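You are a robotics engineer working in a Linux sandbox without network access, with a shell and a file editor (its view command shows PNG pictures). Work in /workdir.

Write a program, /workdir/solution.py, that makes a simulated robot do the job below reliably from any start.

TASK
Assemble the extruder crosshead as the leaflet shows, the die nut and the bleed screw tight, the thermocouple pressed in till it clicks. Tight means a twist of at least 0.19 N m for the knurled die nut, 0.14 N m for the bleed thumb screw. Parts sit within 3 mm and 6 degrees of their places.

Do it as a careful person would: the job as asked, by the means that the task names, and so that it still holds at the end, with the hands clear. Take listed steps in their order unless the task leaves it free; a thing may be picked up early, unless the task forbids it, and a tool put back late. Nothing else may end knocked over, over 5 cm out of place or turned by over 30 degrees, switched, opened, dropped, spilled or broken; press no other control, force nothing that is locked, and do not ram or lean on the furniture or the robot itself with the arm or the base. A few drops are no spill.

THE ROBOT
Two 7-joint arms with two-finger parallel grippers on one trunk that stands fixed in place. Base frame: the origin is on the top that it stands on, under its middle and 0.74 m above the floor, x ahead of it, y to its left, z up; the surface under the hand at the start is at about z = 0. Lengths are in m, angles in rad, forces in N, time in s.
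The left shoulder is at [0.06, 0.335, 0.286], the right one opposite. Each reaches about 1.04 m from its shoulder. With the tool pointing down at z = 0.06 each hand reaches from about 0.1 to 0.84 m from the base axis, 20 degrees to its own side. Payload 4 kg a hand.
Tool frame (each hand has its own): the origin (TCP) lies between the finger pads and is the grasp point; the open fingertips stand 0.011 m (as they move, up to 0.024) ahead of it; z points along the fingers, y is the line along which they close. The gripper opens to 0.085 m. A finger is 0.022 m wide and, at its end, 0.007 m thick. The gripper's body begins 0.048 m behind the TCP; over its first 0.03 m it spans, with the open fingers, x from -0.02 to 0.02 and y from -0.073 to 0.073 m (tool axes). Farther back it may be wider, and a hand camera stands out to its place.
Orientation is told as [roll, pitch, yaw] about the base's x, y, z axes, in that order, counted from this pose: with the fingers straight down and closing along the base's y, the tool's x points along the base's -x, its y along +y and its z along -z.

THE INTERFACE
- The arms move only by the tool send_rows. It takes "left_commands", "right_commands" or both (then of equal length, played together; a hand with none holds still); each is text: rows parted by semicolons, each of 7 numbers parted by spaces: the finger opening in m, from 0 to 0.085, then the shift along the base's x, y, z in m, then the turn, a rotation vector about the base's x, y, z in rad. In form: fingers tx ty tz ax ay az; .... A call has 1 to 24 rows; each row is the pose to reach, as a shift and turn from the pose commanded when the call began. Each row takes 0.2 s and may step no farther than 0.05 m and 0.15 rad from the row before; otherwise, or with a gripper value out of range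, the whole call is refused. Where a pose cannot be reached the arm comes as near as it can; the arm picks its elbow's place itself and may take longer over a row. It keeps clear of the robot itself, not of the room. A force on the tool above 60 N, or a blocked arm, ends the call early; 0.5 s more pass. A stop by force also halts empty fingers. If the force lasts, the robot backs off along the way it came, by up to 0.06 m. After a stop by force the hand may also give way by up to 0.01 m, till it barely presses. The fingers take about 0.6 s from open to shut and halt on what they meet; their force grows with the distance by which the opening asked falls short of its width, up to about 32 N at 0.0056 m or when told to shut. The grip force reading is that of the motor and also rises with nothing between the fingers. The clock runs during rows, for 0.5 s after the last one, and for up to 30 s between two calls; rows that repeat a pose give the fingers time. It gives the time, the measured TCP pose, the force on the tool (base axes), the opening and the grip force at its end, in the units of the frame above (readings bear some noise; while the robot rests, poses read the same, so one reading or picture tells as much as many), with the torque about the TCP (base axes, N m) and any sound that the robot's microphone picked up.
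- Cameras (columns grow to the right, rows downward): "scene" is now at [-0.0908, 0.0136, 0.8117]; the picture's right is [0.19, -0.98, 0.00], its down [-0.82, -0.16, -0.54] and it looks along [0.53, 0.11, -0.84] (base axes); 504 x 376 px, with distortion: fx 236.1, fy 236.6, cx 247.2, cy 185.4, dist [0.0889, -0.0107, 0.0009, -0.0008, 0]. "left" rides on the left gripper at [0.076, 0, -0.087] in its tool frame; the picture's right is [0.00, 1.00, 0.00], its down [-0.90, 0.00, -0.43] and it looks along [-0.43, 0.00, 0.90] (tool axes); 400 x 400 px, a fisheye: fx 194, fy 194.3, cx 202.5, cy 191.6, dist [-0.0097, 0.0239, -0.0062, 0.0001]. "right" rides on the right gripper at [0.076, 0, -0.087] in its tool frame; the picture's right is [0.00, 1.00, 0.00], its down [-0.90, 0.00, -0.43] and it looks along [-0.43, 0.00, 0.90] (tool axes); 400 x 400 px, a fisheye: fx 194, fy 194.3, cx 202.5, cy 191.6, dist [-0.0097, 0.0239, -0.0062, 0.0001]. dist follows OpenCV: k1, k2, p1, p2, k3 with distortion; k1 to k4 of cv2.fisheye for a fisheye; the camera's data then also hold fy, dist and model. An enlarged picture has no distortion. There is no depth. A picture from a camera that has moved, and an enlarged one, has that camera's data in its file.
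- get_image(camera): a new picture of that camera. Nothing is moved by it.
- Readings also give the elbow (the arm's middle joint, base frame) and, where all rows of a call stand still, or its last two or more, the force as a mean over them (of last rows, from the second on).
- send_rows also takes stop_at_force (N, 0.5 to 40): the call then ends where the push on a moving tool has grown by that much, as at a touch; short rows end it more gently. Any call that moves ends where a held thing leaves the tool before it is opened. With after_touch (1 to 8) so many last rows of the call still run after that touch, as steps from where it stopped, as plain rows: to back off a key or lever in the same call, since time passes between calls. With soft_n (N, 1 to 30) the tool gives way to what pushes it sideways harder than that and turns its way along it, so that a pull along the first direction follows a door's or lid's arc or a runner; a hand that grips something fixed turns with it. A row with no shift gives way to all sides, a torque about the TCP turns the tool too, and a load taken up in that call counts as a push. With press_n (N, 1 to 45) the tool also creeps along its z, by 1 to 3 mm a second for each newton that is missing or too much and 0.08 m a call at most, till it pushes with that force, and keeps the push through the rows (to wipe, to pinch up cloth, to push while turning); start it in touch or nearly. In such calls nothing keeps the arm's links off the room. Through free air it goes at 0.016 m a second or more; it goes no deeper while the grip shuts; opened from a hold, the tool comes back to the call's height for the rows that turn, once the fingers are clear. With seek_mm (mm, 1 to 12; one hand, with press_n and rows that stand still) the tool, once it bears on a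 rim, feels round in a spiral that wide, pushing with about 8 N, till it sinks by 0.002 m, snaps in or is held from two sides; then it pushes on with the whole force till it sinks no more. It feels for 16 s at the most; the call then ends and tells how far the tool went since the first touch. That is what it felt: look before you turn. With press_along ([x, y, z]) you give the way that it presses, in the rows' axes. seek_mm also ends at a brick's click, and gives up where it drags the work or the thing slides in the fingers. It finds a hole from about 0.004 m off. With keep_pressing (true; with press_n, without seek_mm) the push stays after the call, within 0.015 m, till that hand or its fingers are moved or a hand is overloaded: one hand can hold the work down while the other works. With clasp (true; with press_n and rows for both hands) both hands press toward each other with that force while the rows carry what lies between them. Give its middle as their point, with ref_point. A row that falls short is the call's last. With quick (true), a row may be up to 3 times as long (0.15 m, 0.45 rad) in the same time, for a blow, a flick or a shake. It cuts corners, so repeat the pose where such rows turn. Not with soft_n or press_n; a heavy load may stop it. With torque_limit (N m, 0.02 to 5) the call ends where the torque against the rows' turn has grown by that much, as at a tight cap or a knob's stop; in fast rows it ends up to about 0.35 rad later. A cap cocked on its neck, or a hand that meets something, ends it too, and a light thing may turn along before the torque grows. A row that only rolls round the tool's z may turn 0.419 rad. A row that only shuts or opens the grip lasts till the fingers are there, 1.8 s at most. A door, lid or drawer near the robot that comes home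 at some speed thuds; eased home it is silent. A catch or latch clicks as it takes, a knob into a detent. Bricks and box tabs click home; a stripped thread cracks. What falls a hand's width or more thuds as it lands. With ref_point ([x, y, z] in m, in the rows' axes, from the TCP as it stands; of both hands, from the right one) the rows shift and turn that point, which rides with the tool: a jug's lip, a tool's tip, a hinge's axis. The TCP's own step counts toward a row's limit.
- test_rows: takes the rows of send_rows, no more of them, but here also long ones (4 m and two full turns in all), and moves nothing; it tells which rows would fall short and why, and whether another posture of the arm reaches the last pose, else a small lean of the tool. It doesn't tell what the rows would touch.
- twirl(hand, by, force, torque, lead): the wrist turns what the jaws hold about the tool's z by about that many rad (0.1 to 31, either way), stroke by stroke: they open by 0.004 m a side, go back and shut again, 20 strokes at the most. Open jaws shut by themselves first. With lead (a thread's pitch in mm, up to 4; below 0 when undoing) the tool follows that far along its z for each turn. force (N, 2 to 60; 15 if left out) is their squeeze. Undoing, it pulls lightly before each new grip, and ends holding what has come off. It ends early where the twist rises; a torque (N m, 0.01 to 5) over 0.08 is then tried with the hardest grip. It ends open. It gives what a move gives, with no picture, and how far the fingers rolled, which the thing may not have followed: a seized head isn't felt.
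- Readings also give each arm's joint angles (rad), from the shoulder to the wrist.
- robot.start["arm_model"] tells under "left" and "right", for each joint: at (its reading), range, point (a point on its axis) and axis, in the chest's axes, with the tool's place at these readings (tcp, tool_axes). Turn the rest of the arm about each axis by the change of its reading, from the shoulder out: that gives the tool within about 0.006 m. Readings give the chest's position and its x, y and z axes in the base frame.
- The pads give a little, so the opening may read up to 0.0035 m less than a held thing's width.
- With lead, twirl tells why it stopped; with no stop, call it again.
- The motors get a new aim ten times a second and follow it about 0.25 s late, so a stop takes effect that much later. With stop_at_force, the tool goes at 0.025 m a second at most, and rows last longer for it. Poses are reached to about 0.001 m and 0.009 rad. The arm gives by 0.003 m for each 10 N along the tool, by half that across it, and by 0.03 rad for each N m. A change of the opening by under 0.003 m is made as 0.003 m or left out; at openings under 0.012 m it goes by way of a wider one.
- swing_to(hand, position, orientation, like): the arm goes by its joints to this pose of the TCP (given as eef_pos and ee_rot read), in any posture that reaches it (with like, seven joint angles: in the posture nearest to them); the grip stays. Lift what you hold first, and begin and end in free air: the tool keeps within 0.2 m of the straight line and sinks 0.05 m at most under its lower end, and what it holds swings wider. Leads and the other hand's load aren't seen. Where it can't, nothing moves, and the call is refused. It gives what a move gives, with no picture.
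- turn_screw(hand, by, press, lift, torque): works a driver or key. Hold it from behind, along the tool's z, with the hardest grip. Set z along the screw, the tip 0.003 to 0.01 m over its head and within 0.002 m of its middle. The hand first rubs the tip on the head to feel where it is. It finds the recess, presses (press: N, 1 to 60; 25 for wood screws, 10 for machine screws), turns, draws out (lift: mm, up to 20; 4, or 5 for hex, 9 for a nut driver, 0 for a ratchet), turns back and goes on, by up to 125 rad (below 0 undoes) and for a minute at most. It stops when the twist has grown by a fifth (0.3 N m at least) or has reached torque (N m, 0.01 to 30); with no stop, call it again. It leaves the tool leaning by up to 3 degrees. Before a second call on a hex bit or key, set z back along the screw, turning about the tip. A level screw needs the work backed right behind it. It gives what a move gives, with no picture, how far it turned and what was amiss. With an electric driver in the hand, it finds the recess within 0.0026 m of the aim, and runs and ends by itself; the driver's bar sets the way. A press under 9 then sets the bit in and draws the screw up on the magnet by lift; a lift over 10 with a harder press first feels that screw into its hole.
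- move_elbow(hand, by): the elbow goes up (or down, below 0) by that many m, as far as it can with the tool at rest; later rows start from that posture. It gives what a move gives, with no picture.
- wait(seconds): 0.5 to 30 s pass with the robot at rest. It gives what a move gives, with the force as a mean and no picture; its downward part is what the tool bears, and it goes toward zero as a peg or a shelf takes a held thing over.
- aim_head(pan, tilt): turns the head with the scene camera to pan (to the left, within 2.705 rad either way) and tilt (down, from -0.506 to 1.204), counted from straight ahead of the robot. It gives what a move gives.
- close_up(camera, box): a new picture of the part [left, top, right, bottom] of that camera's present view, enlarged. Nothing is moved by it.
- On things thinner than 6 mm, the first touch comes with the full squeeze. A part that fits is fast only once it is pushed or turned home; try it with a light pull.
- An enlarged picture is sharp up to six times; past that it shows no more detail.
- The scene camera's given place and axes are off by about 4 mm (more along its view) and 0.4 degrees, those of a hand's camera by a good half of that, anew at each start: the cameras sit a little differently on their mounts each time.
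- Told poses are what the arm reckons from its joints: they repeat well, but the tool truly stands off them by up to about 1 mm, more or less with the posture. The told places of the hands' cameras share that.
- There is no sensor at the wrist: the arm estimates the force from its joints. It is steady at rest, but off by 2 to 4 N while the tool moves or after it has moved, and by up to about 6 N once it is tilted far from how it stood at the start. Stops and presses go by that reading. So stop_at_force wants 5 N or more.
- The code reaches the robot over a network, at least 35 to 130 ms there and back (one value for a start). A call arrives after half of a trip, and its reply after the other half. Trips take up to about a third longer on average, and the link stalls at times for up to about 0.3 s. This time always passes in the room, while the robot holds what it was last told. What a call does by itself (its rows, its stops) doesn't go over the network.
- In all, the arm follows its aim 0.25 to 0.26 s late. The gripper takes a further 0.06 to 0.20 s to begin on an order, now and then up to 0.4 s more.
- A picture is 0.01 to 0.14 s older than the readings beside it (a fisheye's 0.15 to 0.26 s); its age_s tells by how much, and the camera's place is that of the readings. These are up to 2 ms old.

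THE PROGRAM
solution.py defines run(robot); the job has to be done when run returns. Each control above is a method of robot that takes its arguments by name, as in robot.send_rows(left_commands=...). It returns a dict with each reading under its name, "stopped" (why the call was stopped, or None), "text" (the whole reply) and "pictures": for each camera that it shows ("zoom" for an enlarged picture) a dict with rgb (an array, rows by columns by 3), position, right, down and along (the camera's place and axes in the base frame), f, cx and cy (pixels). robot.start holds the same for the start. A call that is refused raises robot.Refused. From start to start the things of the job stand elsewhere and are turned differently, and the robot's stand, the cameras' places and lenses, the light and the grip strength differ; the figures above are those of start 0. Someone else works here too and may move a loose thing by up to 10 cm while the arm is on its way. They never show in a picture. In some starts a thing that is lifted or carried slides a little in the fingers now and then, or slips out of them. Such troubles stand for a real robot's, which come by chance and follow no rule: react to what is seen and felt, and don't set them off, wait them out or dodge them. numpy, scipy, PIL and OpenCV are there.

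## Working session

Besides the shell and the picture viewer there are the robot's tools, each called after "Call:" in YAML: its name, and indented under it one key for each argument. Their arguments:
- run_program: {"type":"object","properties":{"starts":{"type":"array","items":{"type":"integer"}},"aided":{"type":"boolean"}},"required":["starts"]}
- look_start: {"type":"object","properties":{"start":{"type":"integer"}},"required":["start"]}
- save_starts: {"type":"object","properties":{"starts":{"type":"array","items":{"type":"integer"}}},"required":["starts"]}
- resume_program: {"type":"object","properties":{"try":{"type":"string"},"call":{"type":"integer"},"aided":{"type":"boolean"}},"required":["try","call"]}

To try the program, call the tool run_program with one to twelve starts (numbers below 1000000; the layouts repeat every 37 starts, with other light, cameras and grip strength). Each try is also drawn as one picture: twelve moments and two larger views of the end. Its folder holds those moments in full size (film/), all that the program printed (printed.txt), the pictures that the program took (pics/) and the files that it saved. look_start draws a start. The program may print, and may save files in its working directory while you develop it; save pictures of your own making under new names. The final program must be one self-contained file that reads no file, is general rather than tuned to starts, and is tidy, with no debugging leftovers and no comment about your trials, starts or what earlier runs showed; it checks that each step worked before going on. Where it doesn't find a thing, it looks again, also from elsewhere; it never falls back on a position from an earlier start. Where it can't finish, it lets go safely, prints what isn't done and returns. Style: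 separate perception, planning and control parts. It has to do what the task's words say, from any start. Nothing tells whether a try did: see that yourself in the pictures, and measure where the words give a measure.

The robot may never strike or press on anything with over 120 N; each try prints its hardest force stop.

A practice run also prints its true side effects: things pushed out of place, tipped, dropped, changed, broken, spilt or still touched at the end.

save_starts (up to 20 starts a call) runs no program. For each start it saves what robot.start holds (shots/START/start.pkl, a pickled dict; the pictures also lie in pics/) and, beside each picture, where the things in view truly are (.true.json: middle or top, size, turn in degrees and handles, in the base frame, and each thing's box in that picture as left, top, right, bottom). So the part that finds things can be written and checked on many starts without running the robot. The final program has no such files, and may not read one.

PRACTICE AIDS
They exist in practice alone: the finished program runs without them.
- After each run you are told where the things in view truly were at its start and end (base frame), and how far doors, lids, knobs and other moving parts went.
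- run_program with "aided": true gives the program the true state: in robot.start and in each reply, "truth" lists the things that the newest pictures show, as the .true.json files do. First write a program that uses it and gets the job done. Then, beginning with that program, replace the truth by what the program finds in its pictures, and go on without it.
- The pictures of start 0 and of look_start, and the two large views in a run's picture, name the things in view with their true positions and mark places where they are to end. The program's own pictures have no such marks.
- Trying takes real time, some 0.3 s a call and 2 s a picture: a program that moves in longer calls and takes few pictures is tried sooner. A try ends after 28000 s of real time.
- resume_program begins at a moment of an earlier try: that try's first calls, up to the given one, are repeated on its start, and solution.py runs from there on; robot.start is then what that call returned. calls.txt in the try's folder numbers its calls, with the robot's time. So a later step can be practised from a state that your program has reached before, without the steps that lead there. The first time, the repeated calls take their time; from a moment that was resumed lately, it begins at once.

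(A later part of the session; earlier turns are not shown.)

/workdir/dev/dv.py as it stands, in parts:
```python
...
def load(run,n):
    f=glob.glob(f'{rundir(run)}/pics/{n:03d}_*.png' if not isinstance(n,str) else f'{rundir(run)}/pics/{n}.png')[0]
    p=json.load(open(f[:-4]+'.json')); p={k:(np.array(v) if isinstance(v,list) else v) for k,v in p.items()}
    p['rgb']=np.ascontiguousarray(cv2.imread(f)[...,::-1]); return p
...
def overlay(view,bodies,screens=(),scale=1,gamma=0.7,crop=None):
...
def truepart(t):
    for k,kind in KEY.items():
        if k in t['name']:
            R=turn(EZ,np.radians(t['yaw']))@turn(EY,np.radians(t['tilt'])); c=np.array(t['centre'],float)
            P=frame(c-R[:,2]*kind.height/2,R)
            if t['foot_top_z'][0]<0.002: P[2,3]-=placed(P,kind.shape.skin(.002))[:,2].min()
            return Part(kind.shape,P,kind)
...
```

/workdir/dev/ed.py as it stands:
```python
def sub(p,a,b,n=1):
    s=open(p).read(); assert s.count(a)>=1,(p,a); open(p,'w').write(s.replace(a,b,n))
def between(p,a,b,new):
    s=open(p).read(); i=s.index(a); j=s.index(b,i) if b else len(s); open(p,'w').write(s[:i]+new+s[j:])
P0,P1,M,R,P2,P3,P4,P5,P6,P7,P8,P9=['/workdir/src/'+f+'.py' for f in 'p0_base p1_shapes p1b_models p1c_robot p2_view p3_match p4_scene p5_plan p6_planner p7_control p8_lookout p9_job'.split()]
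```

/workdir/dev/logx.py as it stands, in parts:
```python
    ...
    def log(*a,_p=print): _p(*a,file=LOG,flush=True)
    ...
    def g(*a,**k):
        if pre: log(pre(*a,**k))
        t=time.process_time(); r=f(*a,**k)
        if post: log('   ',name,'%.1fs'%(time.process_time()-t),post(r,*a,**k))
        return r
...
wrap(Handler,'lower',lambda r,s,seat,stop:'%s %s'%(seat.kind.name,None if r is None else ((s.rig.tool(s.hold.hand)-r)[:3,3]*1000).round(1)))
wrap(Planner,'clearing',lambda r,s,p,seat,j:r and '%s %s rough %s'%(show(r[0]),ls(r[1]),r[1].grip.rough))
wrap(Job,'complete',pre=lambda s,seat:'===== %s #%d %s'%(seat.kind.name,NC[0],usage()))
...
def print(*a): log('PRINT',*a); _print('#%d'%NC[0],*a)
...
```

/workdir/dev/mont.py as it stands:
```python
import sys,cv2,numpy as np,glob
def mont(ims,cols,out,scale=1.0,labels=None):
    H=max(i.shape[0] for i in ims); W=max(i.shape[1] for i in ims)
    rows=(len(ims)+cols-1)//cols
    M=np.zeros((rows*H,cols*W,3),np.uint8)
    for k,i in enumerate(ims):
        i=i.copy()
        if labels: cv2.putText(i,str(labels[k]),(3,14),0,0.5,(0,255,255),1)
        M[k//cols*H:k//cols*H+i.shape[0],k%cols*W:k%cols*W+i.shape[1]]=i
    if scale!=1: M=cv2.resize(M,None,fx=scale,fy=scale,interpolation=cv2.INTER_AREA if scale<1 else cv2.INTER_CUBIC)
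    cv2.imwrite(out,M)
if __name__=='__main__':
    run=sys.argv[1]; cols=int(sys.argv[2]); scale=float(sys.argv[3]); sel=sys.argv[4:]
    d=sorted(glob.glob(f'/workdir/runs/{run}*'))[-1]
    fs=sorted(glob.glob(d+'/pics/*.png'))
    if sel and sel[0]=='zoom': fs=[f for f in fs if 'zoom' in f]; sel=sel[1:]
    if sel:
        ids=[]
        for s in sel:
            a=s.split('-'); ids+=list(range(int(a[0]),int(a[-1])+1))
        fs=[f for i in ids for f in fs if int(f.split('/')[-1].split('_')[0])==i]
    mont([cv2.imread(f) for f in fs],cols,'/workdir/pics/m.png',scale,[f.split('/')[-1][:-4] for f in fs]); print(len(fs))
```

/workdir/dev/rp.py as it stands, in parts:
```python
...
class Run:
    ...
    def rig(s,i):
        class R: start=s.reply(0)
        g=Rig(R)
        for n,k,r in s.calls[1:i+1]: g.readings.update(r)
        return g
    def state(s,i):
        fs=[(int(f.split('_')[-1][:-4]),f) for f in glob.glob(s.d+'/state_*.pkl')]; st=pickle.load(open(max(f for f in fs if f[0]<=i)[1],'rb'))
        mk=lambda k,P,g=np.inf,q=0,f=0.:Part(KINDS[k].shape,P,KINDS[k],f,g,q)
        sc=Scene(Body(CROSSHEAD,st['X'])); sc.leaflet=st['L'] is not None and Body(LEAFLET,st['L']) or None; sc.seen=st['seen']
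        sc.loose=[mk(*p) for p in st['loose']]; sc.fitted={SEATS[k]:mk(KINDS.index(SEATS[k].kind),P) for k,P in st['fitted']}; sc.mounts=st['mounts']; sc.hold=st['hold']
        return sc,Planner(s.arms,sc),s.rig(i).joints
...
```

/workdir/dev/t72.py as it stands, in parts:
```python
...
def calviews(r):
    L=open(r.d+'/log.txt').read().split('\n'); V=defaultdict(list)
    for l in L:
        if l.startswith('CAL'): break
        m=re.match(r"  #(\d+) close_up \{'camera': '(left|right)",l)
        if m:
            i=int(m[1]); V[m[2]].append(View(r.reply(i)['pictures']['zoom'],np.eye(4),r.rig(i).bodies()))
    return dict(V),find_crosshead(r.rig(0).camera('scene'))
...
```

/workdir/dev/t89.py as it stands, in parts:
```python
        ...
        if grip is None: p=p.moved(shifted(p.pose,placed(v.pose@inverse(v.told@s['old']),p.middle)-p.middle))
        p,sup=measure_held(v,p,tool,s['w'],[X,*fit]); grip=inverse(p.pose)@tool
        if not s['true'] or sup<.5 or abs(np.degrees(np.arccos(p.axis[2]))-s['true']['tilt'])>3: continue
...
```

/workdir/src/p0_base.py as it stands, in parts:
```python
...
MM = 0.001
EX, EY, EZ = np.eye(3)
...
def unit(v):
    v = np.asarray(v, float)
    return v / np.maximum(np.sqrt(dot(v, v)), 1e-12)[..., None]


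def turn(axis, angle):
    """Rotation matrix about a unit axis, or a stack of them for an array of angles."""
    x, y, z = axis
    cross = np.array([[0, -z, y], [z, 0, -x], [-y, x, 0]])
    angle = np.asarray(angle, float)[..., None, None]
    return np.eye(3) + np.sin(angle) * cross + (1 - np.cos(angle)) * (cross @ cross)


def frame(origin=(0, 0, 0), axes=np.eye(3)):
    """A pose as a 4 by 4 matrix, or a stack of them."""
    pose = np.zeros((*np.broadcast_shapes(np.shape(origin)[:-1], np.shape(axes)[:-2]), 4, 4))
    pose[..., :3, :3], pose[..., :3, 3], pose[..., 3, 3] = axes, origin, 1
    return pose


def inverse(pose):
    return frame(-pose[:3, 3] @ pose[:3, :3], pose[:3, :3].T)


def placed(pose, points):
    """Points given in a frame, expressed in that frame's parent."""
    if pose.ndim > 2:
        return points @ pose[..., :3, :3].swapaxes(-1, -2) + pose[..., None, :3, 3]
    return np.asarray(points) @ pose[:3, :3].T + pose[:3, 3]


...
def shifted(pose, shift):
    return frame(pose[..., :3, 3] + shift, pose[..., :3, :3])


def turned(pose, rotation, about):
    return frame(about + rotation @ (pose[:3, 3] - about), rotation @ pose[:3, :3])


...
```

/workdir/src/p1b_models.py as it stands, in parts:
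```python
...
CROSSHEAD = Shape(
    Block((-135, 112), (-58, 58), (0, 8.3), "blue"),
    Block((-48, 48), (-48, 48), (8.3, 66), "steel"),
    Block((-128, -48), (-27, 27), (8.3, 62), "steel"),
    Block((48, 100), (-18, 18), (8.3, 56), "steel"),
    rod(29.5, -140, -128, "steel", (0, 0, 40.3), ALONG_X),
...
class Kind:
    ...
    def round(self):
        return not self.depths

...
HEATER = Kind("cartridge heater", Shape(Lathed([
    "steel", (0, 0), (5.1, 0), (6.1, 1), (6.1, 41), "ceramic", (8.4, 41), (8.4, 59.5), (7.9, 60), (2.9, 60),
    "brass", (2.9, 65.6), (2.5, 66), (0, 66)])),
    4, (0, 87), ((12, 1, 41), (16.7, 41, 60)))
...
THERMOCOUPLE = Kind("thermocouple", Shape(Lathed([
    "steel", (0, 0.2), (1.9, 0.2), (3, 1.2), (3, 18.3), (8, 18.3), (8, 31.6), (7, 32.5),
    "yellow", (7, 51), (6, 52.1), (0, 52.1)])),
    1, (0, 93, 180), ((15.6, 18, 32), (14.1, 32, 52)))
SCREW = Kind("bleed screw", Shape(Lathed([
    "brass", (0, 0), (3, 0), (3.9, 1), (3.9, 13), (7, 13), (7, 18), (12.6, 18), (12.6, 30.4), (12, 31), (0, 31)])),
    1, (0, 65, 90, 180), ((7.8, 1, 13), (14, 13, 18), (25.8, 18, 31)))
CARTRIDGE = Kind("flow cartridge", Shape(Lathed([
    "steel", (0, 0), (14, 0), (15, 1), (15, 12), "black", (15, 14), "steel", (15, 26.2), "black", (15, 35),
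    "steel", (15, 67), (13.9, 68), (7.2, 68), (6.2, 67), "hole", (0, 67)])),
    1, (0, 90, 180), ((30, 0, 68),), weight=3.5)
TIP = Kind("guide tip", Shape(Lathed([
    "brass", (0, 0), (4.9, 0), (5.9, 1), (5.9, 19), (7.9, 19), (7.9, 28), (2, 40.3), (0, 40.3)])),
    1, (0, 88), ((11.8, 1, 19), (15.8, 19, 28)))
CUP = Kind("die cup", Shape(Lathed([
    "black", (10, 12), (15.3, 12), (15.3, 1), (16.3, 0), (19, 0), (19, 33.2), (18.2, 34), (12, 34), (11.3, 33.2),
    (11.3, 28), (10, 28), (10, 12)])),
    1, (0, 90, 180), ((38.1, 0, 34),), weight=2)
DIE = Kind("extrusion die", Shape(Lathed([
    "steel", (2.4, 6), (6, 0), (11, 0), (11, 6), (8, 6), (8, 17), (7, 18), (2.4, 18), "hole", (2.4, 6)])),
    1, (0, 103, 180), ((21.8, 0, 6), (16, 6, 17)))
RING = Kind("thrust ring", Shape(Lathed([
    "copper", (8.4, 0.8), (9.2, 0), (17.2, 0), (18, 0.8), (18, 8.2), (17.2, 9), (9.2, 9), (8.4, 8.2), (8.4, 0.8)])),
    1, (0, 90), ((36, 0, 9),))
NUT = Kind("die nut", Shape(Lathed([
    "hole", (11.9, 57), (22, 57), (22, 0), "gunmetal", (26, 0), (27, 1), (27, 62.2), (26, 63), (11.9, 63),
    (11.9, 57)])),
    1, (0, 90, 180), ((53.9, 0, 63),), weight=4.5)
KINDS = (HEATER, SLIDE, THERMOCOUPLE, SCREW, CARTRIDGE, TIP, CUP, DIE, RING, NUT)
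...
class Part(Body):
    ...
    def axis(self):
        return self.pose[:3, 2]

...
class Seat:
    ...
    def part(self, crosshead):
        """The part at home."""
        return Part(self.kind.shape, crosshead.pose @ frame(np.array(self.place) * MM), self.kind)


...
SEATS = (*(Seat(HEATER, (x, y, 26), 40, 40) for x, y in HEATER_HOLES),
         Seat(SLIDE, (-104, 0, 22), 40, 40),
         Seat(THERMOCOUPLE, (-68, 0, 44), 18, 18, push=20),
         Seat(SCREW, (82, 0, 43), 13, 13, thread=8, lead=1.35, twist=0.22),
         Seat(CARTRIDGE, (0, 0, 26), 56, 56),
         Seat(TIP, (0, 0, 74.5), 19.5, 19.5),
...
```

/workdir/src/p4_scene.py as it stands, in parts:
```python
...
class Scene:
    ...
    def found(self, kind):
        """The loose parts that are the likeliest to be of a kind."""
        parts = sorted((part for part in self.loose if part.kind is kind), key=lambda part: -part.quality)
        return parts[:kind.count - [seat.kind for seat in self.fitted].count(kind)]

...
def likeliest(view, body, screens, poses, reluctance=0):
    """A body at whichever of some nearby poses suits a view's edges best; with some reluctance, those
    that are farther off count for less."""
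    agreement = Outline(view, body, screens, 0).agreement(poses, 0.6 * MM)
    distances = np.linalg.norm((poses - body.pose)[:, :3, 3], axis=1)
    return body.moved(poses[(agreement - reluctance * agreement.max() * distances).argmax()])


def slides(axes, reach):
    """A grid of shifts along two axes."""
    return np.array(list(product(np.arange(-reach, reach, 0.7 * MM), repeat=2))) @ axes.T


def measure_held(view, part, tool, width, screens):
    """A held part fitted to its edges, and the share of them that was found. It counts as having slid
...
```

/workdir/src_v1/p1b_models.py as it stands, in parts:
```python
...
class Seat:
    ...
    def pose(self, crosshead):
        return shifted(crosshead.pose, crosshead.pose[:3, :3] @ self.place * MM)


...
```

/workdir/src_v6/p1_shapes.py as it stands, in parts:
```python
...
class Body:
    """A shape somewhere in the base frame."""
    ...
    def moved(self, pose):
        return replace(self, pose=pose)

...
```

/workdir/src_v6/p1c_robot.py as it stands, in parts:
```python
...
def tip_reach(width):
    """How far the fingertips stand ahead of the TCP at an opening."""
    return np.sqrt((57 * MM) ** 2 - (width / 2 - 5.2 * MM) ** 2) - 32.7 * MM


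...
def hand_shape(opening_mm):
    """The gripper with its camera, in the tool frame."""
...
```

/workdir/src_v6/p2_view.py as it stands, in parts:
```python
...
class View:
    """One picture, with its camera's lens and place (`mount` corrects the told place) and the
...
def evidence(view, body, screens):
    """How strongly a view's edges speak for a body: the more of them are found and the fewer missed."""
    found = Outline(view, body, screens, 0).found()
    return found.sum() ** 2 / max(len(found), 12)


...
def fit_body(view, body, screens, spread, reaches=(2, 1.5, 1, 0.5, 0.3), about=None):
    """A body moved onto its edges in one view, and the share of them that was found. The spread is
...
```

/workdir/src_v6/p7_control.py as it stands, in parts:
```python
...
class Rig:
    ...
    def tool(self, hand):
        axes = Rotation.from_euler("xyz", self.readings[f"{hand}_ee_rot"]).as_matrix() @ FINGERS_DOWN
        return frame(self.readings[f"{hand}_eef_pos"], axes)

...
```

```bash
cd /workdir/dev; export OMP_NUM_THREADS=1 OPENBLAS_NUM_THREADS=1; cat > t91.py <<'E'
"""all regards of the recorded runs, with truth: holds2.pkl (pictures by reference)"""
from t72 import *
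CAL=pickle.load(open('cal.pkl','rb')); out=[]
for name in CAL:
    r=Run(name); L=open(r.d+'/log.txt').read().split('\n'); last=None; cur=None
    for l in L:
        m=re.match(r"  #(\d+) close_up \{'camera': '(left|right)",l)
        if m: last=(int(m[1]),m[2])
        if l.strip().startswith('leg ') or l.strip().startswith('clearing'): cur=None
        if 'measure_held' in l:
            i,h=last; sc,pl,J=r.state(i); g=r.rig(i); _,k,gp,w=sc.hold; tool=g.tool(h); p=Part(KINDS[k].shape,tool@inverse(gp),KINDS[k])
            T=[t for t in r.calls[i][2].get('truth',[]) if t['name']!='leaflet' and truepart(t).kind is KINDS[k] and np.linalg.norm(np.array(t['centre'])-p.middle)<.05]
            if cur is None: cur=dict(name=name,steps=[]); out.append(cur)
            cur['steps'].append(dict(i=i,h=h,kind=k,grip=gp,w=w,tool=tool,old=sc.mounts[h],fitted=[SEATS.index(s) for s in sc.fitted],true=T[0] if T else None,file=r.files[i,'zoom'],pic={a:b for a,b in r.calls[i][2]['pictures']['zoom'].items()}))
pickle.dump(out,open('holds2.pkl','wb')); print(len(out),sum(len(c['steps']) for c in out))
for c in out:
    o=[]
    for s in c['steps']:
        if s['true']:
            p=s['tool']@inverse(c['steps'][0]['grip']); o.append((s['i'],round(np.degrees(np.arccos(np.clip(p[2,2],-1,1)))),s['true']['tilt']))
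    if any(abs(a-b)>4 for _,a,b in o): print(c['name'],KINDS[c['steps'][0]['kind']].name,o)
E
python3 t91.py; sed -n '/^def truepart/,/^def /p' dv.py
```

```text
295 868
014_start33 thermocouple [(172, 94, 93), (177, 0, 1), (179, 0, 1), (182, 2, 6), (187, 93, 101)]
014_start36 flow cartridge [(393, 180, 0), (401, 90, 69)]
014_start36 flow cartridge [(444, 90, 38), (448, 0, 53), (451, 0, 46), (453, 0, 46)]
014_start40 thermocouple [(163, 93, 92), (167, 0, 3), (169, 0, 2), (172, 0, 4), (180, 93, 99)]
014_start50 flow cartridge [(274, 0, 0), (278, 1, 18), (280, 0, 17), (283, 0, 17), (287, 0, 17)]
014_start58 thermocouple [(187, 94, 93), (191, 0, 2), (193, 0, 2), (196, 1, 8), (201, 93, 85)]
015_start16 thermocouple [(176, 93, 92), (185, 0, 10), (188, 0, 10), (190, 0, 11)]
015_start65 bleed screw [(187, 0, 13), (191, 0, 9), (193, 0, 9)]
def truepart(t):
    for k,kind in KEY.items():
        if k in t['name']:
            R=turn(EZ,np.radians(t['yaw']))@turn(EY,np.radians(t['tilt'])); c=np.array(t['centre'],float)
            P=frame(c-R[:,2]*kind.height/2,R)
            if t['foot_top_z'][0]<0.002: P[2,3]-=placed(P,kind.shape.skin(.002))[:,2].min()
            return Part(kind.shape,P,kind)
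def trueleaf(T):
```

```bash
cd /workdir/dev; export OMP_NUM_THREADS=1 OPENBLAS_NUM_THREADS=1; cat > t92.py <<'E'
from t72 import *
CAL=pickle.load(open('cal.pkl','rb')); H2=pickle.load(open('holds2.pkl','rb'))
def chain_of(c):
    X=Body(CROSSHEAD,CAL[c['name']][0]); grip=[None]
    for s in c['steps']:
        K=KINDS[s['kind']]; tool=s['tool']; M=CAL[c['name']][1][s['h']]; pic={**s['pic'],'rgb':np.ascontiguousarray(cv2.imread(s['file'])[...,::-1])}
        v=View(pic,M,[Body(hand_shape(round(s['w']/MM)),tool)]); p=Part(K.shape,tool@inverse(s['grip'] if grip[0] is None else grip[0]),K)
        if grip[0] is None: p=p.moved(shifted(p.pose,placed(v.pose@inverse(v.told@s['old']),p.middle)-p.middle))
        yield s,v,p,tool,[X,*(SEATS[k].part(X) for k in s['fitted'])],grip
def find(name,i): return next(c for c in H2 if c['name'].endswith(name) and any(s['i']==i for s in c['steps']))
def pdv(tool,a,b): d=inverse(tool)@b.pose@inverse(a.pose)@tool; return '%s/%s'%(((b.middle-a.middle)@tool[:3,:3]*1000).round(1),np.degrees(Rotation.from_matrix(d[:3,:3]).as_rotvec()).round(1))
if __name__=='__main__':
  ims=[]
  for name,i in (('015_start88',438),('015_start16',188),('015_start65',191)):
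    for s,v,p,tool,scr,grip in chain_of(find(name,i)):
        scr2=[*scr,Body(hand_shape(round(s['w']/MM)-4),tool)]
        fitted=lambda g,play,sway,reaches=(2,1.5,1,.5,.3): fit_body(v,g,scr2,(play,.7*MM,play,.03,sway,.015),reaches,about=frame(g.middle,tool[:3,:3]))
        slid=lambda g,sway: fitted(likeliest(v,g,scr2,shifted(g.pose,slides(tool[:3,[0,2]],14*MM)),6),3*MM,sway)
        pads=placed(tool,(tip_reach(s['w'])-6*MM)*EZ)
        C={'kept':fitted(p,.5*MM,.004),'moved':slid(p,.004),'swayed':fitted(p,1*MM,.1,(4,3,2,1.5,1,.5,.3))}
        C['hung']=max((slid(p.moved(turned(p.pose,turn(tool[:3,1],a),pads)),.06) for a in np.radians(range(-18,19,6))),key=lambda f:evidence(v,f[0],scr2))
        print(name,s['i'],s['true'] and s['true']['tilt'],*['\n   %s %s sup %.2f ev %.0f tilt %.0f'%(k,pdv(tool,p,f[0]),f[1],evidence(v,f[0],scr2),np.degrees(np.arccos(f[0].axis[2]))) for k,f in C.items()])
        q,sup=measure_held(v,p,tool,s['w'],scr)
        if s['i'] in (436,185,187): ims+=[overlay(v,[C[k][0]],scr2,4,crop=400) for k in ('kept','moved','hung')]
        if name.endswith('16'): q=C['hung'][0]
        grip[0]=inverse(q.pose)@tool
  h=max(i.shape[0] for i in ims); cv2.imwrite('/workdir/pics/m.png',np.hstack([np.pad(i,((0,h-i.shape[0]),(0,0),(0,0))) for i in ims]))
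E
python3 t92.py
```

```text
015_start88 433 3 
   kept [ 0.1 -0.   0.1]/[0.4 0.  0. ] sup 0.62 ev 24 tilt 0 
   moved [-2.3 -0.2  5.6]/[-0.3 -0.   0. ] sup 0.84 ev 43 tilt 0 
   swayed [0.4 0.1 0.3]/[ 0.8 -0.4  0. ] sup 0.66 ev 28 tilt 1 
   hung [-2.1 -0.2  5.4]/[-0.3 -0.2 -0. ] sup 0.84 ev 43 tilt 1
015_start88 436 3 
   kept [0.4 0.1 0.2]/[ 0.3  0.  -0. ] sup 0.75 ev 37 tilt 0 
   moved [0.2 0.1 0.8]/[ 0.4 -0.   0. ] sup 0.68 ev 31 tilt 0 
   swayed [0.5 0.1 0.2]/[ 0.4 -0.3  0. ] sup 0.69 ev 31 tilt 0 
   hung [ 5.7 -0.2 -7.2]/[-0.7 -5.3  0. ] sup 0.72 ev 34 tilt 5
015_start88 438 3 
   kept [ 0.1 -0.   0. ]/[-0.2 -0.  -0. ] sup 0.77 ev 39 tilt 0 
   moved [ 0.5 -0.  -0.6]/[-0.2 -0.   0. ] sup 0.83 ev 46 tilt 0 
   swayed [ 0.2 -0.  -0.1]/[-0.2 -0.  -0. ] sup 0.79 ev 41 tilt 0 
   hung [ 0.6 -0.  -0.7]/[-0.2 -0.3 -0. ] sup 0.82 ev 43 tilt 0
015_start16 176 92 
   kept [-0.1 -0.1 -0. ]/[-0.  0. -0.] sup 0.55 ev 14 tilt 93 
   moved [-3.6  0.3  3.5]/[0.5 0.  0.2] sup 0.74 ev 26 tilt 93 
   swayed [-0.3  0.1 -0.3]/[0.3 2.3 0.1] sup 0.69 ev 20 tilt 91 
   hung [-3.2  0.3  3.3]/[0.6 0.6 0.2] sup 0.80 ev 30 tilt 92
015_start16 185 10 
   kept [-0.1 -0.  -0.1]/[-0.1  0.  -0. ] sup 0.51 ev 12 tilt 1 
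   moved [-5.1 -0.3  9.2]/[-0.2  0.  -0.1] sup 0.57 ev 16 tilt 1 
   swayed [-0.  -0.1 -0. ]/[-0.1  0.5 -0. ] sup 0.53 ev 13 tilt 1 
   hung [-1.2 -0.9 -4.8]/[  0.1 -11.3   0.1] sup 0.81 ev 36 tilt 11
015_start16 188 10 
   kept [ 0.1 -0.5  0.1]/[-0.2  0.  -0.1] sup 0.94 ev 54 tilt 10 
   moved [ 0.2 -0.5 -0.1]/[-0.2  0.  -0.1] sup 0.92 ev 51 tilt 10 
   swayed [ 0.2 -0.5  0. ]/[-0.2  0.1 -0.1] sup 0.92 ev 51 tilt 10 
   hung [ 0.4 -0.5 -0.3]/[-0.2  0.2 -0.1] sup 0.93 ev 53 tilt 10
015_start16 190 11 
   kept [0.  0.2 0. ]/[-0.  0. -0.] sup 0.88 ev 47 tilt 11 
   moved [-0.1  0.2  0.2]/[-0.  0. -0.] sup 0.87 ev 45 tilt 11 
   swayed [ 0.1  0.2 -0. ]/[-0.   0.4 -0. ] sup 0.87 ev 45 tilt 10 
   hung [ 0.5  0.2 -0.4]/[-0.1  0.6 -0.1] sup 0.88 ev 47 tilt 10
015_start65 187 13 
   kept [0.1 0.5 0.1]/[ 0.2 -0.   0. ] sup 0.53 ev 25 tilt 0 
   moved [ 1.3  0.6 -1.3]/[0.4 0.  0. ] sup 0.63 ev 34 tilt 0 
   swayed [ 0.   0.5 -0.1]/[ 0.4 -1.6  0. ] sup 0.62 ev 33 tilt 2 
   hung [-3.7  0.2 -0.4]/[  0.1 -13.2   0. ] sup 0.70 ev 43 tilt 13
015_start65 191 9 
   kept [ 0.3 -0.   0.2]/[-0.1 -0.  -0. ] sup 0.50 ev 22 tilt 0 
   moved [ 2.4  0.4 -1. ]/[ 0.1 -0.   0. ] sup 0.73 ev 44 tilt 1 
   swayed [0.6 0.3 0.5]/[ 0.2 -2.   0. ] sup 0.71 ev 42 tilt 2 
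   hung [ 4.3  0.5 -1.9]/[0.3 5.9 0. ] sup 0.74 ev 48 tilt 6
015_start65 193 9 
   kept [0.1 0.1 0. ]/[ 0. -0.  0.] sup 0.72 ev 45 tilt 1 
   moved [ 1.2  0.2 -1.3]/[-0.3  0.  -0. ] sup 0.78 ev 52 tilt 0 
   swayed [ 0.2  0.1 -0.1]/[0.1 0.1 0. ] sup 0.72 ev 45 tilt 1 
   hung [ 1.7  0.3 -0.7]/[-0.3  5.2 -0. ] sup 0.83 ev 62 tilt 6
```

View /workdir/pics/m.png

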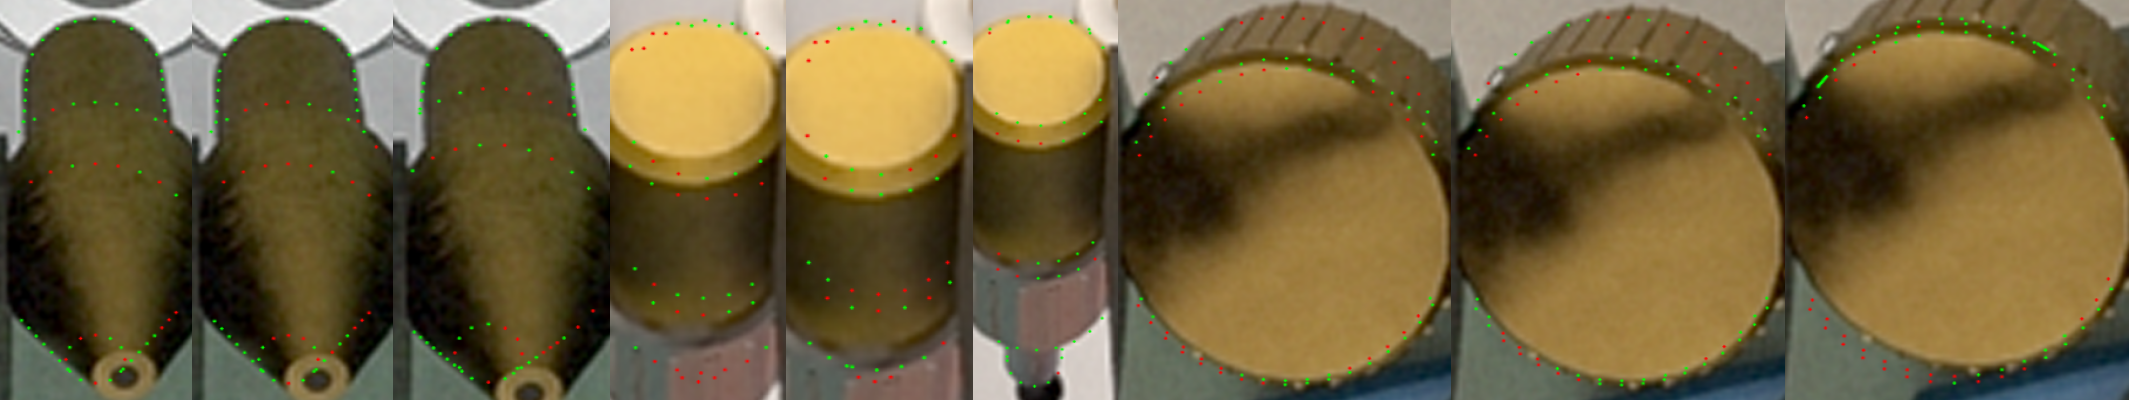

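```bash
cd /workdir/dev; export OMP_NUM_THREADS=1 OPENBLAS_NUM_THREADS=1; python3 - <<'E'
from ed import *
between(P4,'def measure_held','def measure_crosshead','''def measure_held(view, part, tool, width, screens):
    """A held part fitted to its edges, and the share of them that was found. It counts as having slid
    or turned between the pads only if that fits clearly better. Edges next to the pads are too dark to use."""
    screens = [*screens, Body(hand_shape(round(width / MM) - 4), tool)]
    pads = placed(tool, (tip_reach(width) - 6 * MM) * EZ)

    def fitted(guess, play, sway):
        spread = (play, 0.7 * MM, play, 0.03, sway, 0.015)
        return fit_body(view, guess, screens, spread, about=frame(guess.middle, tool[:3, :3]))

    def slid(guess, sway):
        poses = shifted(guess.pose, slides(tool[:3, [0, 2]], 14 * MM))
        return fitted(likeliest(view, guess, screens, poses, 6), 3 * MM, sway)

    def turns(axis, degrees):
        return (part.moved(turned(part.pose, turn(axis, angle), pads)) for angle in np.radians(degrees))

    askew = max((fitted(guess, 0.5 * MM, 0.004) for guess in turns(tool[:3, 0], (-3, 3))), key=lambda fit: fit[1])
    kept, moved = fitted(part, 0.5 * MM, 0.004), slid(part, 0.004)
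    kept = askew if askew[1] > kept[1] + 0.05 else kept
    best = moved if moved[1] > kept[1] + 0.08 + 20 * np.linalg.norm(moved[0].middle - part.middle) else kept
    if best[1] > 0.6:
        return best
    swings = turns(tool[:3, 1], range(-60, 61, 6) if part.kind.weight > 1.5 else range(-18, 19, 6))
    hung = max((slid(guess, 0.06) for guess in swings), key=lambda fit: evidence(view, fit[0], screens))
    return hung if hung[1] > 0.67 and evidence(view, hung[0], screens) > 2 * evidence(view, best[0], screens) else best


''')
E
cat > t93.py <<'E'
from t92 import *
E=defaultdict(list); t0=time.time()
for c in H2:
    if len(sys.argv)>1 and not any(a in KINDS[c['steps'][0]['kind']].name for a in sys.argv[1:]): continue
    for s,v,p,tool,scr,grip in chain_of(c):
        q,sup=measure_held(v,p,tool,s['w'],scr); grip[0]=inverse(q.pose)@tool
        if not s['true']: continue
        tilt=np.degrees(np.arccos(np.clip(q.axis[2],-1,1))); e=(q.middle-np.array(s['true']['centre']))*1000; ray=unit(q.middle-v.eye)
        E[q.kind.name].append((np.linalg.norm(e),tilt-s['true']['tilt'],sup))
        if abs(tilt-s['true']['tilt'])>3.5 or abs(e@ray)>3.5: print(c['name'],s['i'],q.kind.name,pdv(tool,p,q),'sup %.2f tilt %.0f/%d along %.1f'%(sup,tilt,s['true']['tilt'],e@ray))
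for k,e in E.items(): e=np.array(e); print(k,len(e),np.median(e[:,0]).round(2),np.sqrt(np.median(e[:,1]**2)).round(2),e[:,2].mean().round(2))
print(time.time()-t0)
E
python3 t93.py
```

```text
014_start15 197 screen slide [0.  0.1 0. ]/[-0.3  0.1  0.1] sup 0.91 tilt 0/0 along -5.2
014_start15 200 screen slide [-0.1  0.1 -0.1]/[-0.3  0.1 -0. ] sup 0.91 tilt 1/0 along -4.6
014_start15 202 screen slide [0.3 0.2 0.3]/[-0.   0.1 -0. ] sup 0.93 tilt 1/0 along -4.8
014_start28 149 screen slide [ 0.1 -0.1  0. ]/[-0.2  0.   0. ] sup 0.79 tilt 0/0 along -4.2
014_start28 152 screen slide [0.1 0.2 3. ]/[-0. -0. -0.] sup 0.91 tilt 0/0 along -4.4
014_start28 154 screen slide [-0.  -0.1 -0.1]/[ 0.2  0.1 -0. ] sup 0.90 tilt 0/0 along -4.3
014_start28 226 thermocouple [0.1 0.2 0. ]/[ 0.5 -0.   0.1] sup 0.73 tilt 93/89 along -2.9
014_start33 127 screen slide [-0.  -0.3  0.2]/[ 0.1 -0.1  0. ] sup 0.87 tilt 0/0 along -4.2
014_start33 182 thermocouple [ 0.   0.8 -0. ]/[-3. -0. -0.] sup 0.17 tilt 2/6 along 4.9
014_start33 187 thermocouple [-1.5  0.  -1.7]/[ 0.2  0.  -0.1] sup 0.69 tilt 93/101 along 3.6
014_start36 137 screen slide [-0.3 -1.  -0.1]/[0.7 0.  0.2] sup 0.81 tilt 0/0 along -4.6
014_start36 140 screen slide [ 0.1 -0.4  0.2]/[-0.1  0.   0.2] sup 0.85 tilt 0/0 along -5.7
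014_start36 142 screen slide [0.1 0.1 0.2]/[0.4 0.  0.2] sup 0.90 tilt 1/1 along -5.2
014_start36 145 screen slide [-0.1  0.   0.1]/[ 0.2  0.  -0. ] sup 0.82 tilt 2/0 along -4.2
014_start36 149 screen slide [-1.   0.5 -0.5]/[-1.1  0.   0. ] sup 0.75 tilt 0/1 along -4.6
014_start36 165 screen slide [0.7 0.4 0.6]/[-1.4 -0.  -0.1] sup 0.85 tilt 1/1 along -3.9
014_start36 393 flow cartridge [-0.2 -0.1  0.1]/[0. 0. 0.] sup 0.77 tilt 180/0 along 1.4
014_start36 401 flow cartridge [ 4.1 -0.   5.9]/[-0.4 18.2 -0.1] sup 0.99 tilt 108/69 along 0.7
014_start36 415 flow cartridge [ 0.6 -0.   0.5]/[-0.  -0.  -0.1] sup 0.46 tilt 91/90 along 3.7
014_start40 172 thermocouple [-6.4  0.1  2.7]/[-0.1  0.   0. ] sup 0.84 tilt 2/4 along 8.1
014_start40 180 thermocouple [0.1 1.1 0. ]/[-2.5  0.  -0.1] sup 0.69 tilt 93/99 along 8.8
014_start49 146 screen slide [-0.3 -0.1 -0.1]/[ 0.1 -0.  -0.1] sup 0.89 tilt 0/0 along -4.7
014_start49 149 screen slide [-0.  -0.4 -0. ]/[-0.1 -0.  -0. ] sup 0.88 tilt 0/0 along -4.1
014_start49 151 screen slide [0.  0.2 0.1]/[-0.   0.  -0.1] sup 0.88 tilt 0/0 along -4.2
014_start50 136 screen slide [-0.  -0.3  0.1]/[ 0.2 -0.  -0.1] sup 0.87 tilt 0/0 along -6.3
014_start50 139 screen slide [-0.1  0.6  0.1]/[ 0.1 -0.   0.1] sup 0.85 tilt 0/0 along -6.3
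014_start50 141 screen slide [-0.2  0.1 -0.1]/[-0.1  0.  -0.1] sup 0.88 tilt 0/0 along -6.1
014_start51 148 screen slide [-0.3  0.4 -0.2]/[ 0.   0.  -0.1] sup 0.87 tilt 0/0 along -4.5
014_start51 151 screen slide [-0.2 -0.9 -0.1]/[-0.4  0.  -0.1] sup 0.82 tilt 0/0 along -4.7
014_start51 153 screen slide [-0.2 -0.1 -0. ]/[ 0.1 -0.   0.1] sup 0.82 tilt 0/0 along -4.2
014_start58 127 screen slide [-0.2 -0.2 -0.1]/[ 0.3 -0.   0. ] sup 0.86 tilt 0/0 along -4.0
014_start58 130 screen slide [ 0.2 -0.1  0. ]/[ 0.  0. -0.] sup 0.90 tilt 0/0 along -3.7
014_start58 132 screen slide [-0.1  0.1 -0.1]/[-0.2  0.  -0. ] sup 0.90 tilt 0/0 along -3.7
014_start58 196 thermocouple [-4.4  0.   0.8]/[ 0.  0. -0.] sup 0.71 tilt 1/8 along 1.4
014_start58 201 thermocouple [ 0.2 -0.2  0.1]/[ 0.1 -0.  -0. ] sup 0.69 tilt 93/85 along 1.9
015_start10 135 screen slide [ 0.2 -0.2  0.2]/[ 0.7 -0.  -0. ] sup 0.84 tilt 1/0 along -4.1
015_start10 138 screen slide [-0.6 -0.4 -0.2]/[-0.2 -0.   0.1] sup 0.89 tilt 0/0 along -3.9
015_start10 140 screen slide [0.1 0.3 0.1]/[-0.1  0.1 -0.1] sup 0.91 tilt 0/0 along -4.1
015_start16 140 screen slide [ 0.  -0.1  0.1]/[ 1.  -0.  -0.1] sup 0.86 tilt 1/1 along -5.0
015_start16 143 screen slide [ 0.  -0.1  0.1]/[-0.1 -0.  -0.1] sup 0.81 tilt 0/0 along -4.1
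015_start16 145 screen slide [-0.1  0.2 -0. ]/[-0.2 -0.  -0. ] sup 0.80 tilt 0/0 along -3.6
015_start16 176 thermocouple [-3.6  0.3  3.5]/[0.5 0.  0.2] sup 0.74 tilt 93/92 along 4.6
015_start16 185 thermocouple [-2.  -0.6 -3.5]/[ -0.  -11.2  -0. ] sup 0.78 tilt 11/10 along 5.0
015_start16 188 thermocouple [ 0.1 -0.7  0. ]/[ 0.3 -0.   0.2] sup 0.90 tilt 11/10 along 5.0
015_start16 190 thermocouple [0.1 0.1 0.1]/[-0.  0. -0.] sup 0.84 tilt 11/11 along 5.1
015_start31 136 screen slide [ 0.  -1.  -0.2]/[ 0.2 -0.   0.1] sup 0.89 tilt 1/1 along -3.8
015_start31 138 screen slide [ 0.1  0.1 -0.1]/[-0.   0.  -0.1] sup 0.91 tilt 0/0 along -4.0
015_start34 181 screen slide [0.1 0.2 0.2]/[-0.5 -0.1 -0. ] sup 0.87 tilt 1/0 along -4.5
015_start34 184 screen slide [-1.1 -0.4 -0.4]/[ 0.9 -0.1  0.3] sup 0.91 tilt 0/0 along -4.5
015_start34 186 screen slide [-0.3 -0.1 -0. ]/[0.  0.  0.2] sup 0.89 tilt 0/0 along -4.0
015_start65 142 screen slide [-0.2 -0.3  0.1]/[-0.5 -0.   0.1] sup 0.87 tilt 0/0 along -4.6
015_start65 145 screen slide [-0.5 -0.2 -0. ]/[ 0.  -0.1  0. ] sup 0.92 tilt 1/1 along -4.4
015_start65 147 screen slide [0.1 0.3 0.1]/[-0.1 -0.  -0. ] sup 0.89 tilt 1/0 along -3.9
015_start65 187 bleed screw [0.1 0.5 0.1]/[ 0.2 -0.   0. ] sup 0.53 tilt 0/13 along 3.5
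015_start65 191 bleed screw [ 2.4  0.4 -1. ]/[ 0.1 -0.   0. ] sup 0.73 tilt 1/9 along 0.1
015_start65 193 bleed screw [0.1 0.1 0. ]/[ 0. -0.  0.] sup 0.72 tilt 1/9 along 0.0
015_start72 155 thermocouple [-2.3 -0.   4.4]/[ 0. -0.  0.] sup 0.82 tilt 94/93 along 5.0
015_start72 159 thermocouple [ 0.2 -0.3  0.2]/[-0.  -0.  -0.1] sup 0.76 tilt 93/92 along 4.5
015_start73 135 screen slide [0.3 0.1 0.2]/[-0.  -0.   0.1] sup 0.84 tilt 0/0 along -4.9
015_start73 138 screen slide [-0.3 -0.2 -0. ]/[ 0.1 -0.1  0.1] sup 0.88 tilt 0/0 along -4.7
015_start73 140 screen slide [0.1 0.1 0.2]/[ 0.2  0.1 -0. ] sup 0.91 tilt 0/0 along -4.1
015_start8 153 screen slide [ 0.2 -0.2  0.1]/[-0.1  0.1 -0.2] sup 0.78 tilt 0/0 along -4.9
015_start8 157 screen slide [ 0.1  0.4 -0. ]/[-0.1  0.1  0. ] sup 0.89 tilt 0/1 along -4.3
015_start8 159 screen slide [ 0.1 -0.1  0. ]/[0.3 0.1 0.1] sup 0.87 tilt 0/0 along -4.2
015_start86 231 screen slide [0.4 0.7 0.4]/[-0.6 -0.1 -0.1] sup 0.89 tilt 1/1 along -4.4
015_start86 234 screen slide [-0.1  0.1  0.1]/[ 0.6 -0.1 -0.1] sup 0.82 tilt 0/0 along -4.4
015_start86 236 screen slide [0.  0.4 0.1]/[ 0.1 -0.  -0.1] sup 0.84 tilt 0/1 along -4.1
015_start88 148 screen slide [0.  0.7 0.1]/[ 0.8 -0.  -0.1] sup 0.85 tilt 1/0 along -4.2
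015_start88 151 screen slide [0.1 0.3 0.2]/[-0.1 -0.  -0.1] sup 0.82 tilt 0/0 along -4.0
015_start88 153 screen slide [0.2 0.2 0.2]/[-0.1  0.  -0.1] sup 0.80 tilt 0/0 along -3.8
015_start9 173 screen slide [-0.   0.3  0.1]/[ 0.7 -0.   0.2] sup 0.81 tilt 1/1 along -4.6
015_start9 176 screen slide [ 0.  -0.2  0.1]/[-0.3 -0.  -0.1] sup 0.82 tilt 0/0 along -4.7
015_start9 178 screen slide [-0.1 -0.1 -0.1]/[-0.1  0.  -0. ] sup 0.84 tilt 0/0 along -4.2
cartridge heater 271 1.03 0.28 0.91
screen slide 71 5.29 0.31 0.86
thermocouple 139 1.55 0.85 0.78
bleed screw 64 1.14 0.75 0.84
flow cartridge 67 1.17 0.35 0.89
guide tip 64 1.05 0.31 0.87
die cup 51 1.31 0.22 0.86
extrusion die 48 1.06 0.4 0.92
thrust ring 46 1.22 0.18 0.92
die nut 45 0.88 0.28 0.92
171.43667674064636
```

```bash
cd /workdir/dev; export OMP_NUM_THREADS=1 OPENBLAS_NUM_THREADS=1; cat > t94.py <<'E'
from t92 import *
SRC=open('../src/p4_scene.py').read(); SRC=SRC[SRC.index('def measure_held'):SRC.index('def measure_crosshead')]
def variant(subs,kinds=(THERMOCOUPLE,TIP,SCREW),verbose=3):
    s=SRC
    for a,b in subs: assert a in s,a; s=s.replace(a,b)
    g=dict(globals()); exec(s,g); mh=g['measure_held']; E=defaultdict(list); bad=[]
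    for c in H2:
        if KINDS[c['steps'][0]['kind']] not in kinds: continue
        for n,(s,v,p,tool,scr,grip) in enumerate(chain_of(c)):
            if n>2: break
            q,sup=mh(v,p,tool,s['w'],scr); grip[0]=inverse(q.pose)@tool
            if not s['true']: continue
            e=(q.middle-np.array(s['true']['centre']))*1000; ray=unit(q.middle-v.eye); E[q.kind.name].append((e@ray,sup))
            if abs(e@ray)>verbose: bad.append('%s#%d%s %.0f'%(c['name'][9:],s['i'],q.kind.name.split()[-1][:3],e@ray))
    print(subs,'\n  ',*['%s %.2f+-%.2f s%.2f'%(k[-5:],np.mean(e,0)[0],np.std(e,0)[0],np.mean(e,0)[1]) for k,e in E.items()],bad,flush=True)
PEN='0.08 + 20 * np.linalg.norm(moved[0].middle - part.middle)'
if __name__=='__main__':
    variant([])
    variant([(PEN,'min(0.3,0.06+9000*np.linalg.norm(moved[0].middle - part.middle)**2)')])
    variant([(PEN,'min(0.3,0.06+9000*np.linalg.norm(moved[0].middle - part.middle)**2)'),('poses, 6)','poses, 20)')])
    variant([(PEN,'min(0.3,0.06+9000*np.linalg.norm(moved[0].middle - part.middle)**2)'),('poses, 6), 3 * MM','poses, 20), 1.5*MM')])
E
python3 t94.py
```

```text
[] 
   ouple 0.49+-1.37 s0.79 screw -0.09+-1.02 s0.84 e tip 0.43+-0.87 s0.87 ['16#176the 5', '16#185the 5', '16#188the 5', '65#187scr 3', '72#155the 5', '72#159the 4', '86#267the 3', '86#274the 3']
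[('0.08 + 20 * np.linalg.norm(moved[0].middle - part.middle)', 'min(0.3,0.06+9000*np.linalg.norm(moved[0].middle - part.middle)**2)')] 
   ouple 0.48+-1.27 s0.79 screw -0.17+-0.97 s0.84 e tip 0.43+-0.87 s0.87 ['16#176the 4', '16#185the 3', '16#188the 3', '72#155the 5', '72#159the 4', '86#267the 3', '86#274the 3']
[('0.08 + 20 * np.linalg.norm(moved[0].middle - part.middle)', 'min(0.3,0.06+9000*np.linalg.norm(moved[0].middle - part.middle)**2)'), ('poses, 6)', 'poses, 20)')] 
   ouple 0.42+-1.17 s0.80 screw -0.04+-1.08 s0.84 e tip 0.46+-0.79 s0.87 ['16#185the 3', '16#188the 3', '65#187scr 3', '72#155the 3', '86#267the 3', '86#274the 3']
[('0.08 + 20 * np.linalg.norm(moved[0].middle - part.middle)', 'min(0.3,0.06+9000*np.linalg.norm(moved[0].middle - part.middle)**2)'), ('poses, 6), 3 * MM', 'poses, 20), 1.5*MM')] 
   ouple 0.31+-1.08 s0.79 screw -0.07+-1.00 s0.85 e tip 0.41+-0.76 s0.87 ['16#185the 3', '16#188the 3', '65#187scr 3', '86#267the 3', '86#274the 3']
```

```bash
cd /workdir/dev; export OMP_NUM_THREADS=1 OPENBLAS_NUM_THREADS=1; python3 - <<'E'
from t94 import *
K=(HEATER,CARTRIDGE,CUP,DIE,RING,NUT)
variant([],K,2.5)
variant([(PEN,'min(0.3,0.06+9000*np.linalg.norm(moved[0].middle - part.middle)**2)'),('poses, 6), 3 * MM','poses, 20), 1.5*MM')],K,2.5)
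E
```

```text
[] 
   eater 0.36+-0.61 s0.91 ridge 0.15+-0.97 s0.89 e cup 0.94+-0.57 s0.86 n die 0.41+-0.66 s0.92  ring 0.88+-0.55 s0.92 e nut 0.35+-0.50 s0.92 ['36#415car 4', '36#418car 3', '86#514car -3']
[('0.08 + 20 * np.linalg.norm(moved[0].middle - part.middle)', 'min(0.3,0.06+9000*np.linalg.norm(moved[0].middle - part.middle)**2)'), ('poses, 6), 3 * MM', 'poses, 20), 1.5*MM')] 
   eater 0.35+-0.59 s0.91 ridge 0.17+-0.99 s0.89 e cup 0.94+-0.56 s0.86 n die 0.35+-0.61 s0.92  ring 0.97+-0.68 s0.93 e nut 0.39+-0.50 s0.92 ['36#415car 4', '36#418car 3', '72#385rin 3', '72#387rin 3', '86#514car -3']
```

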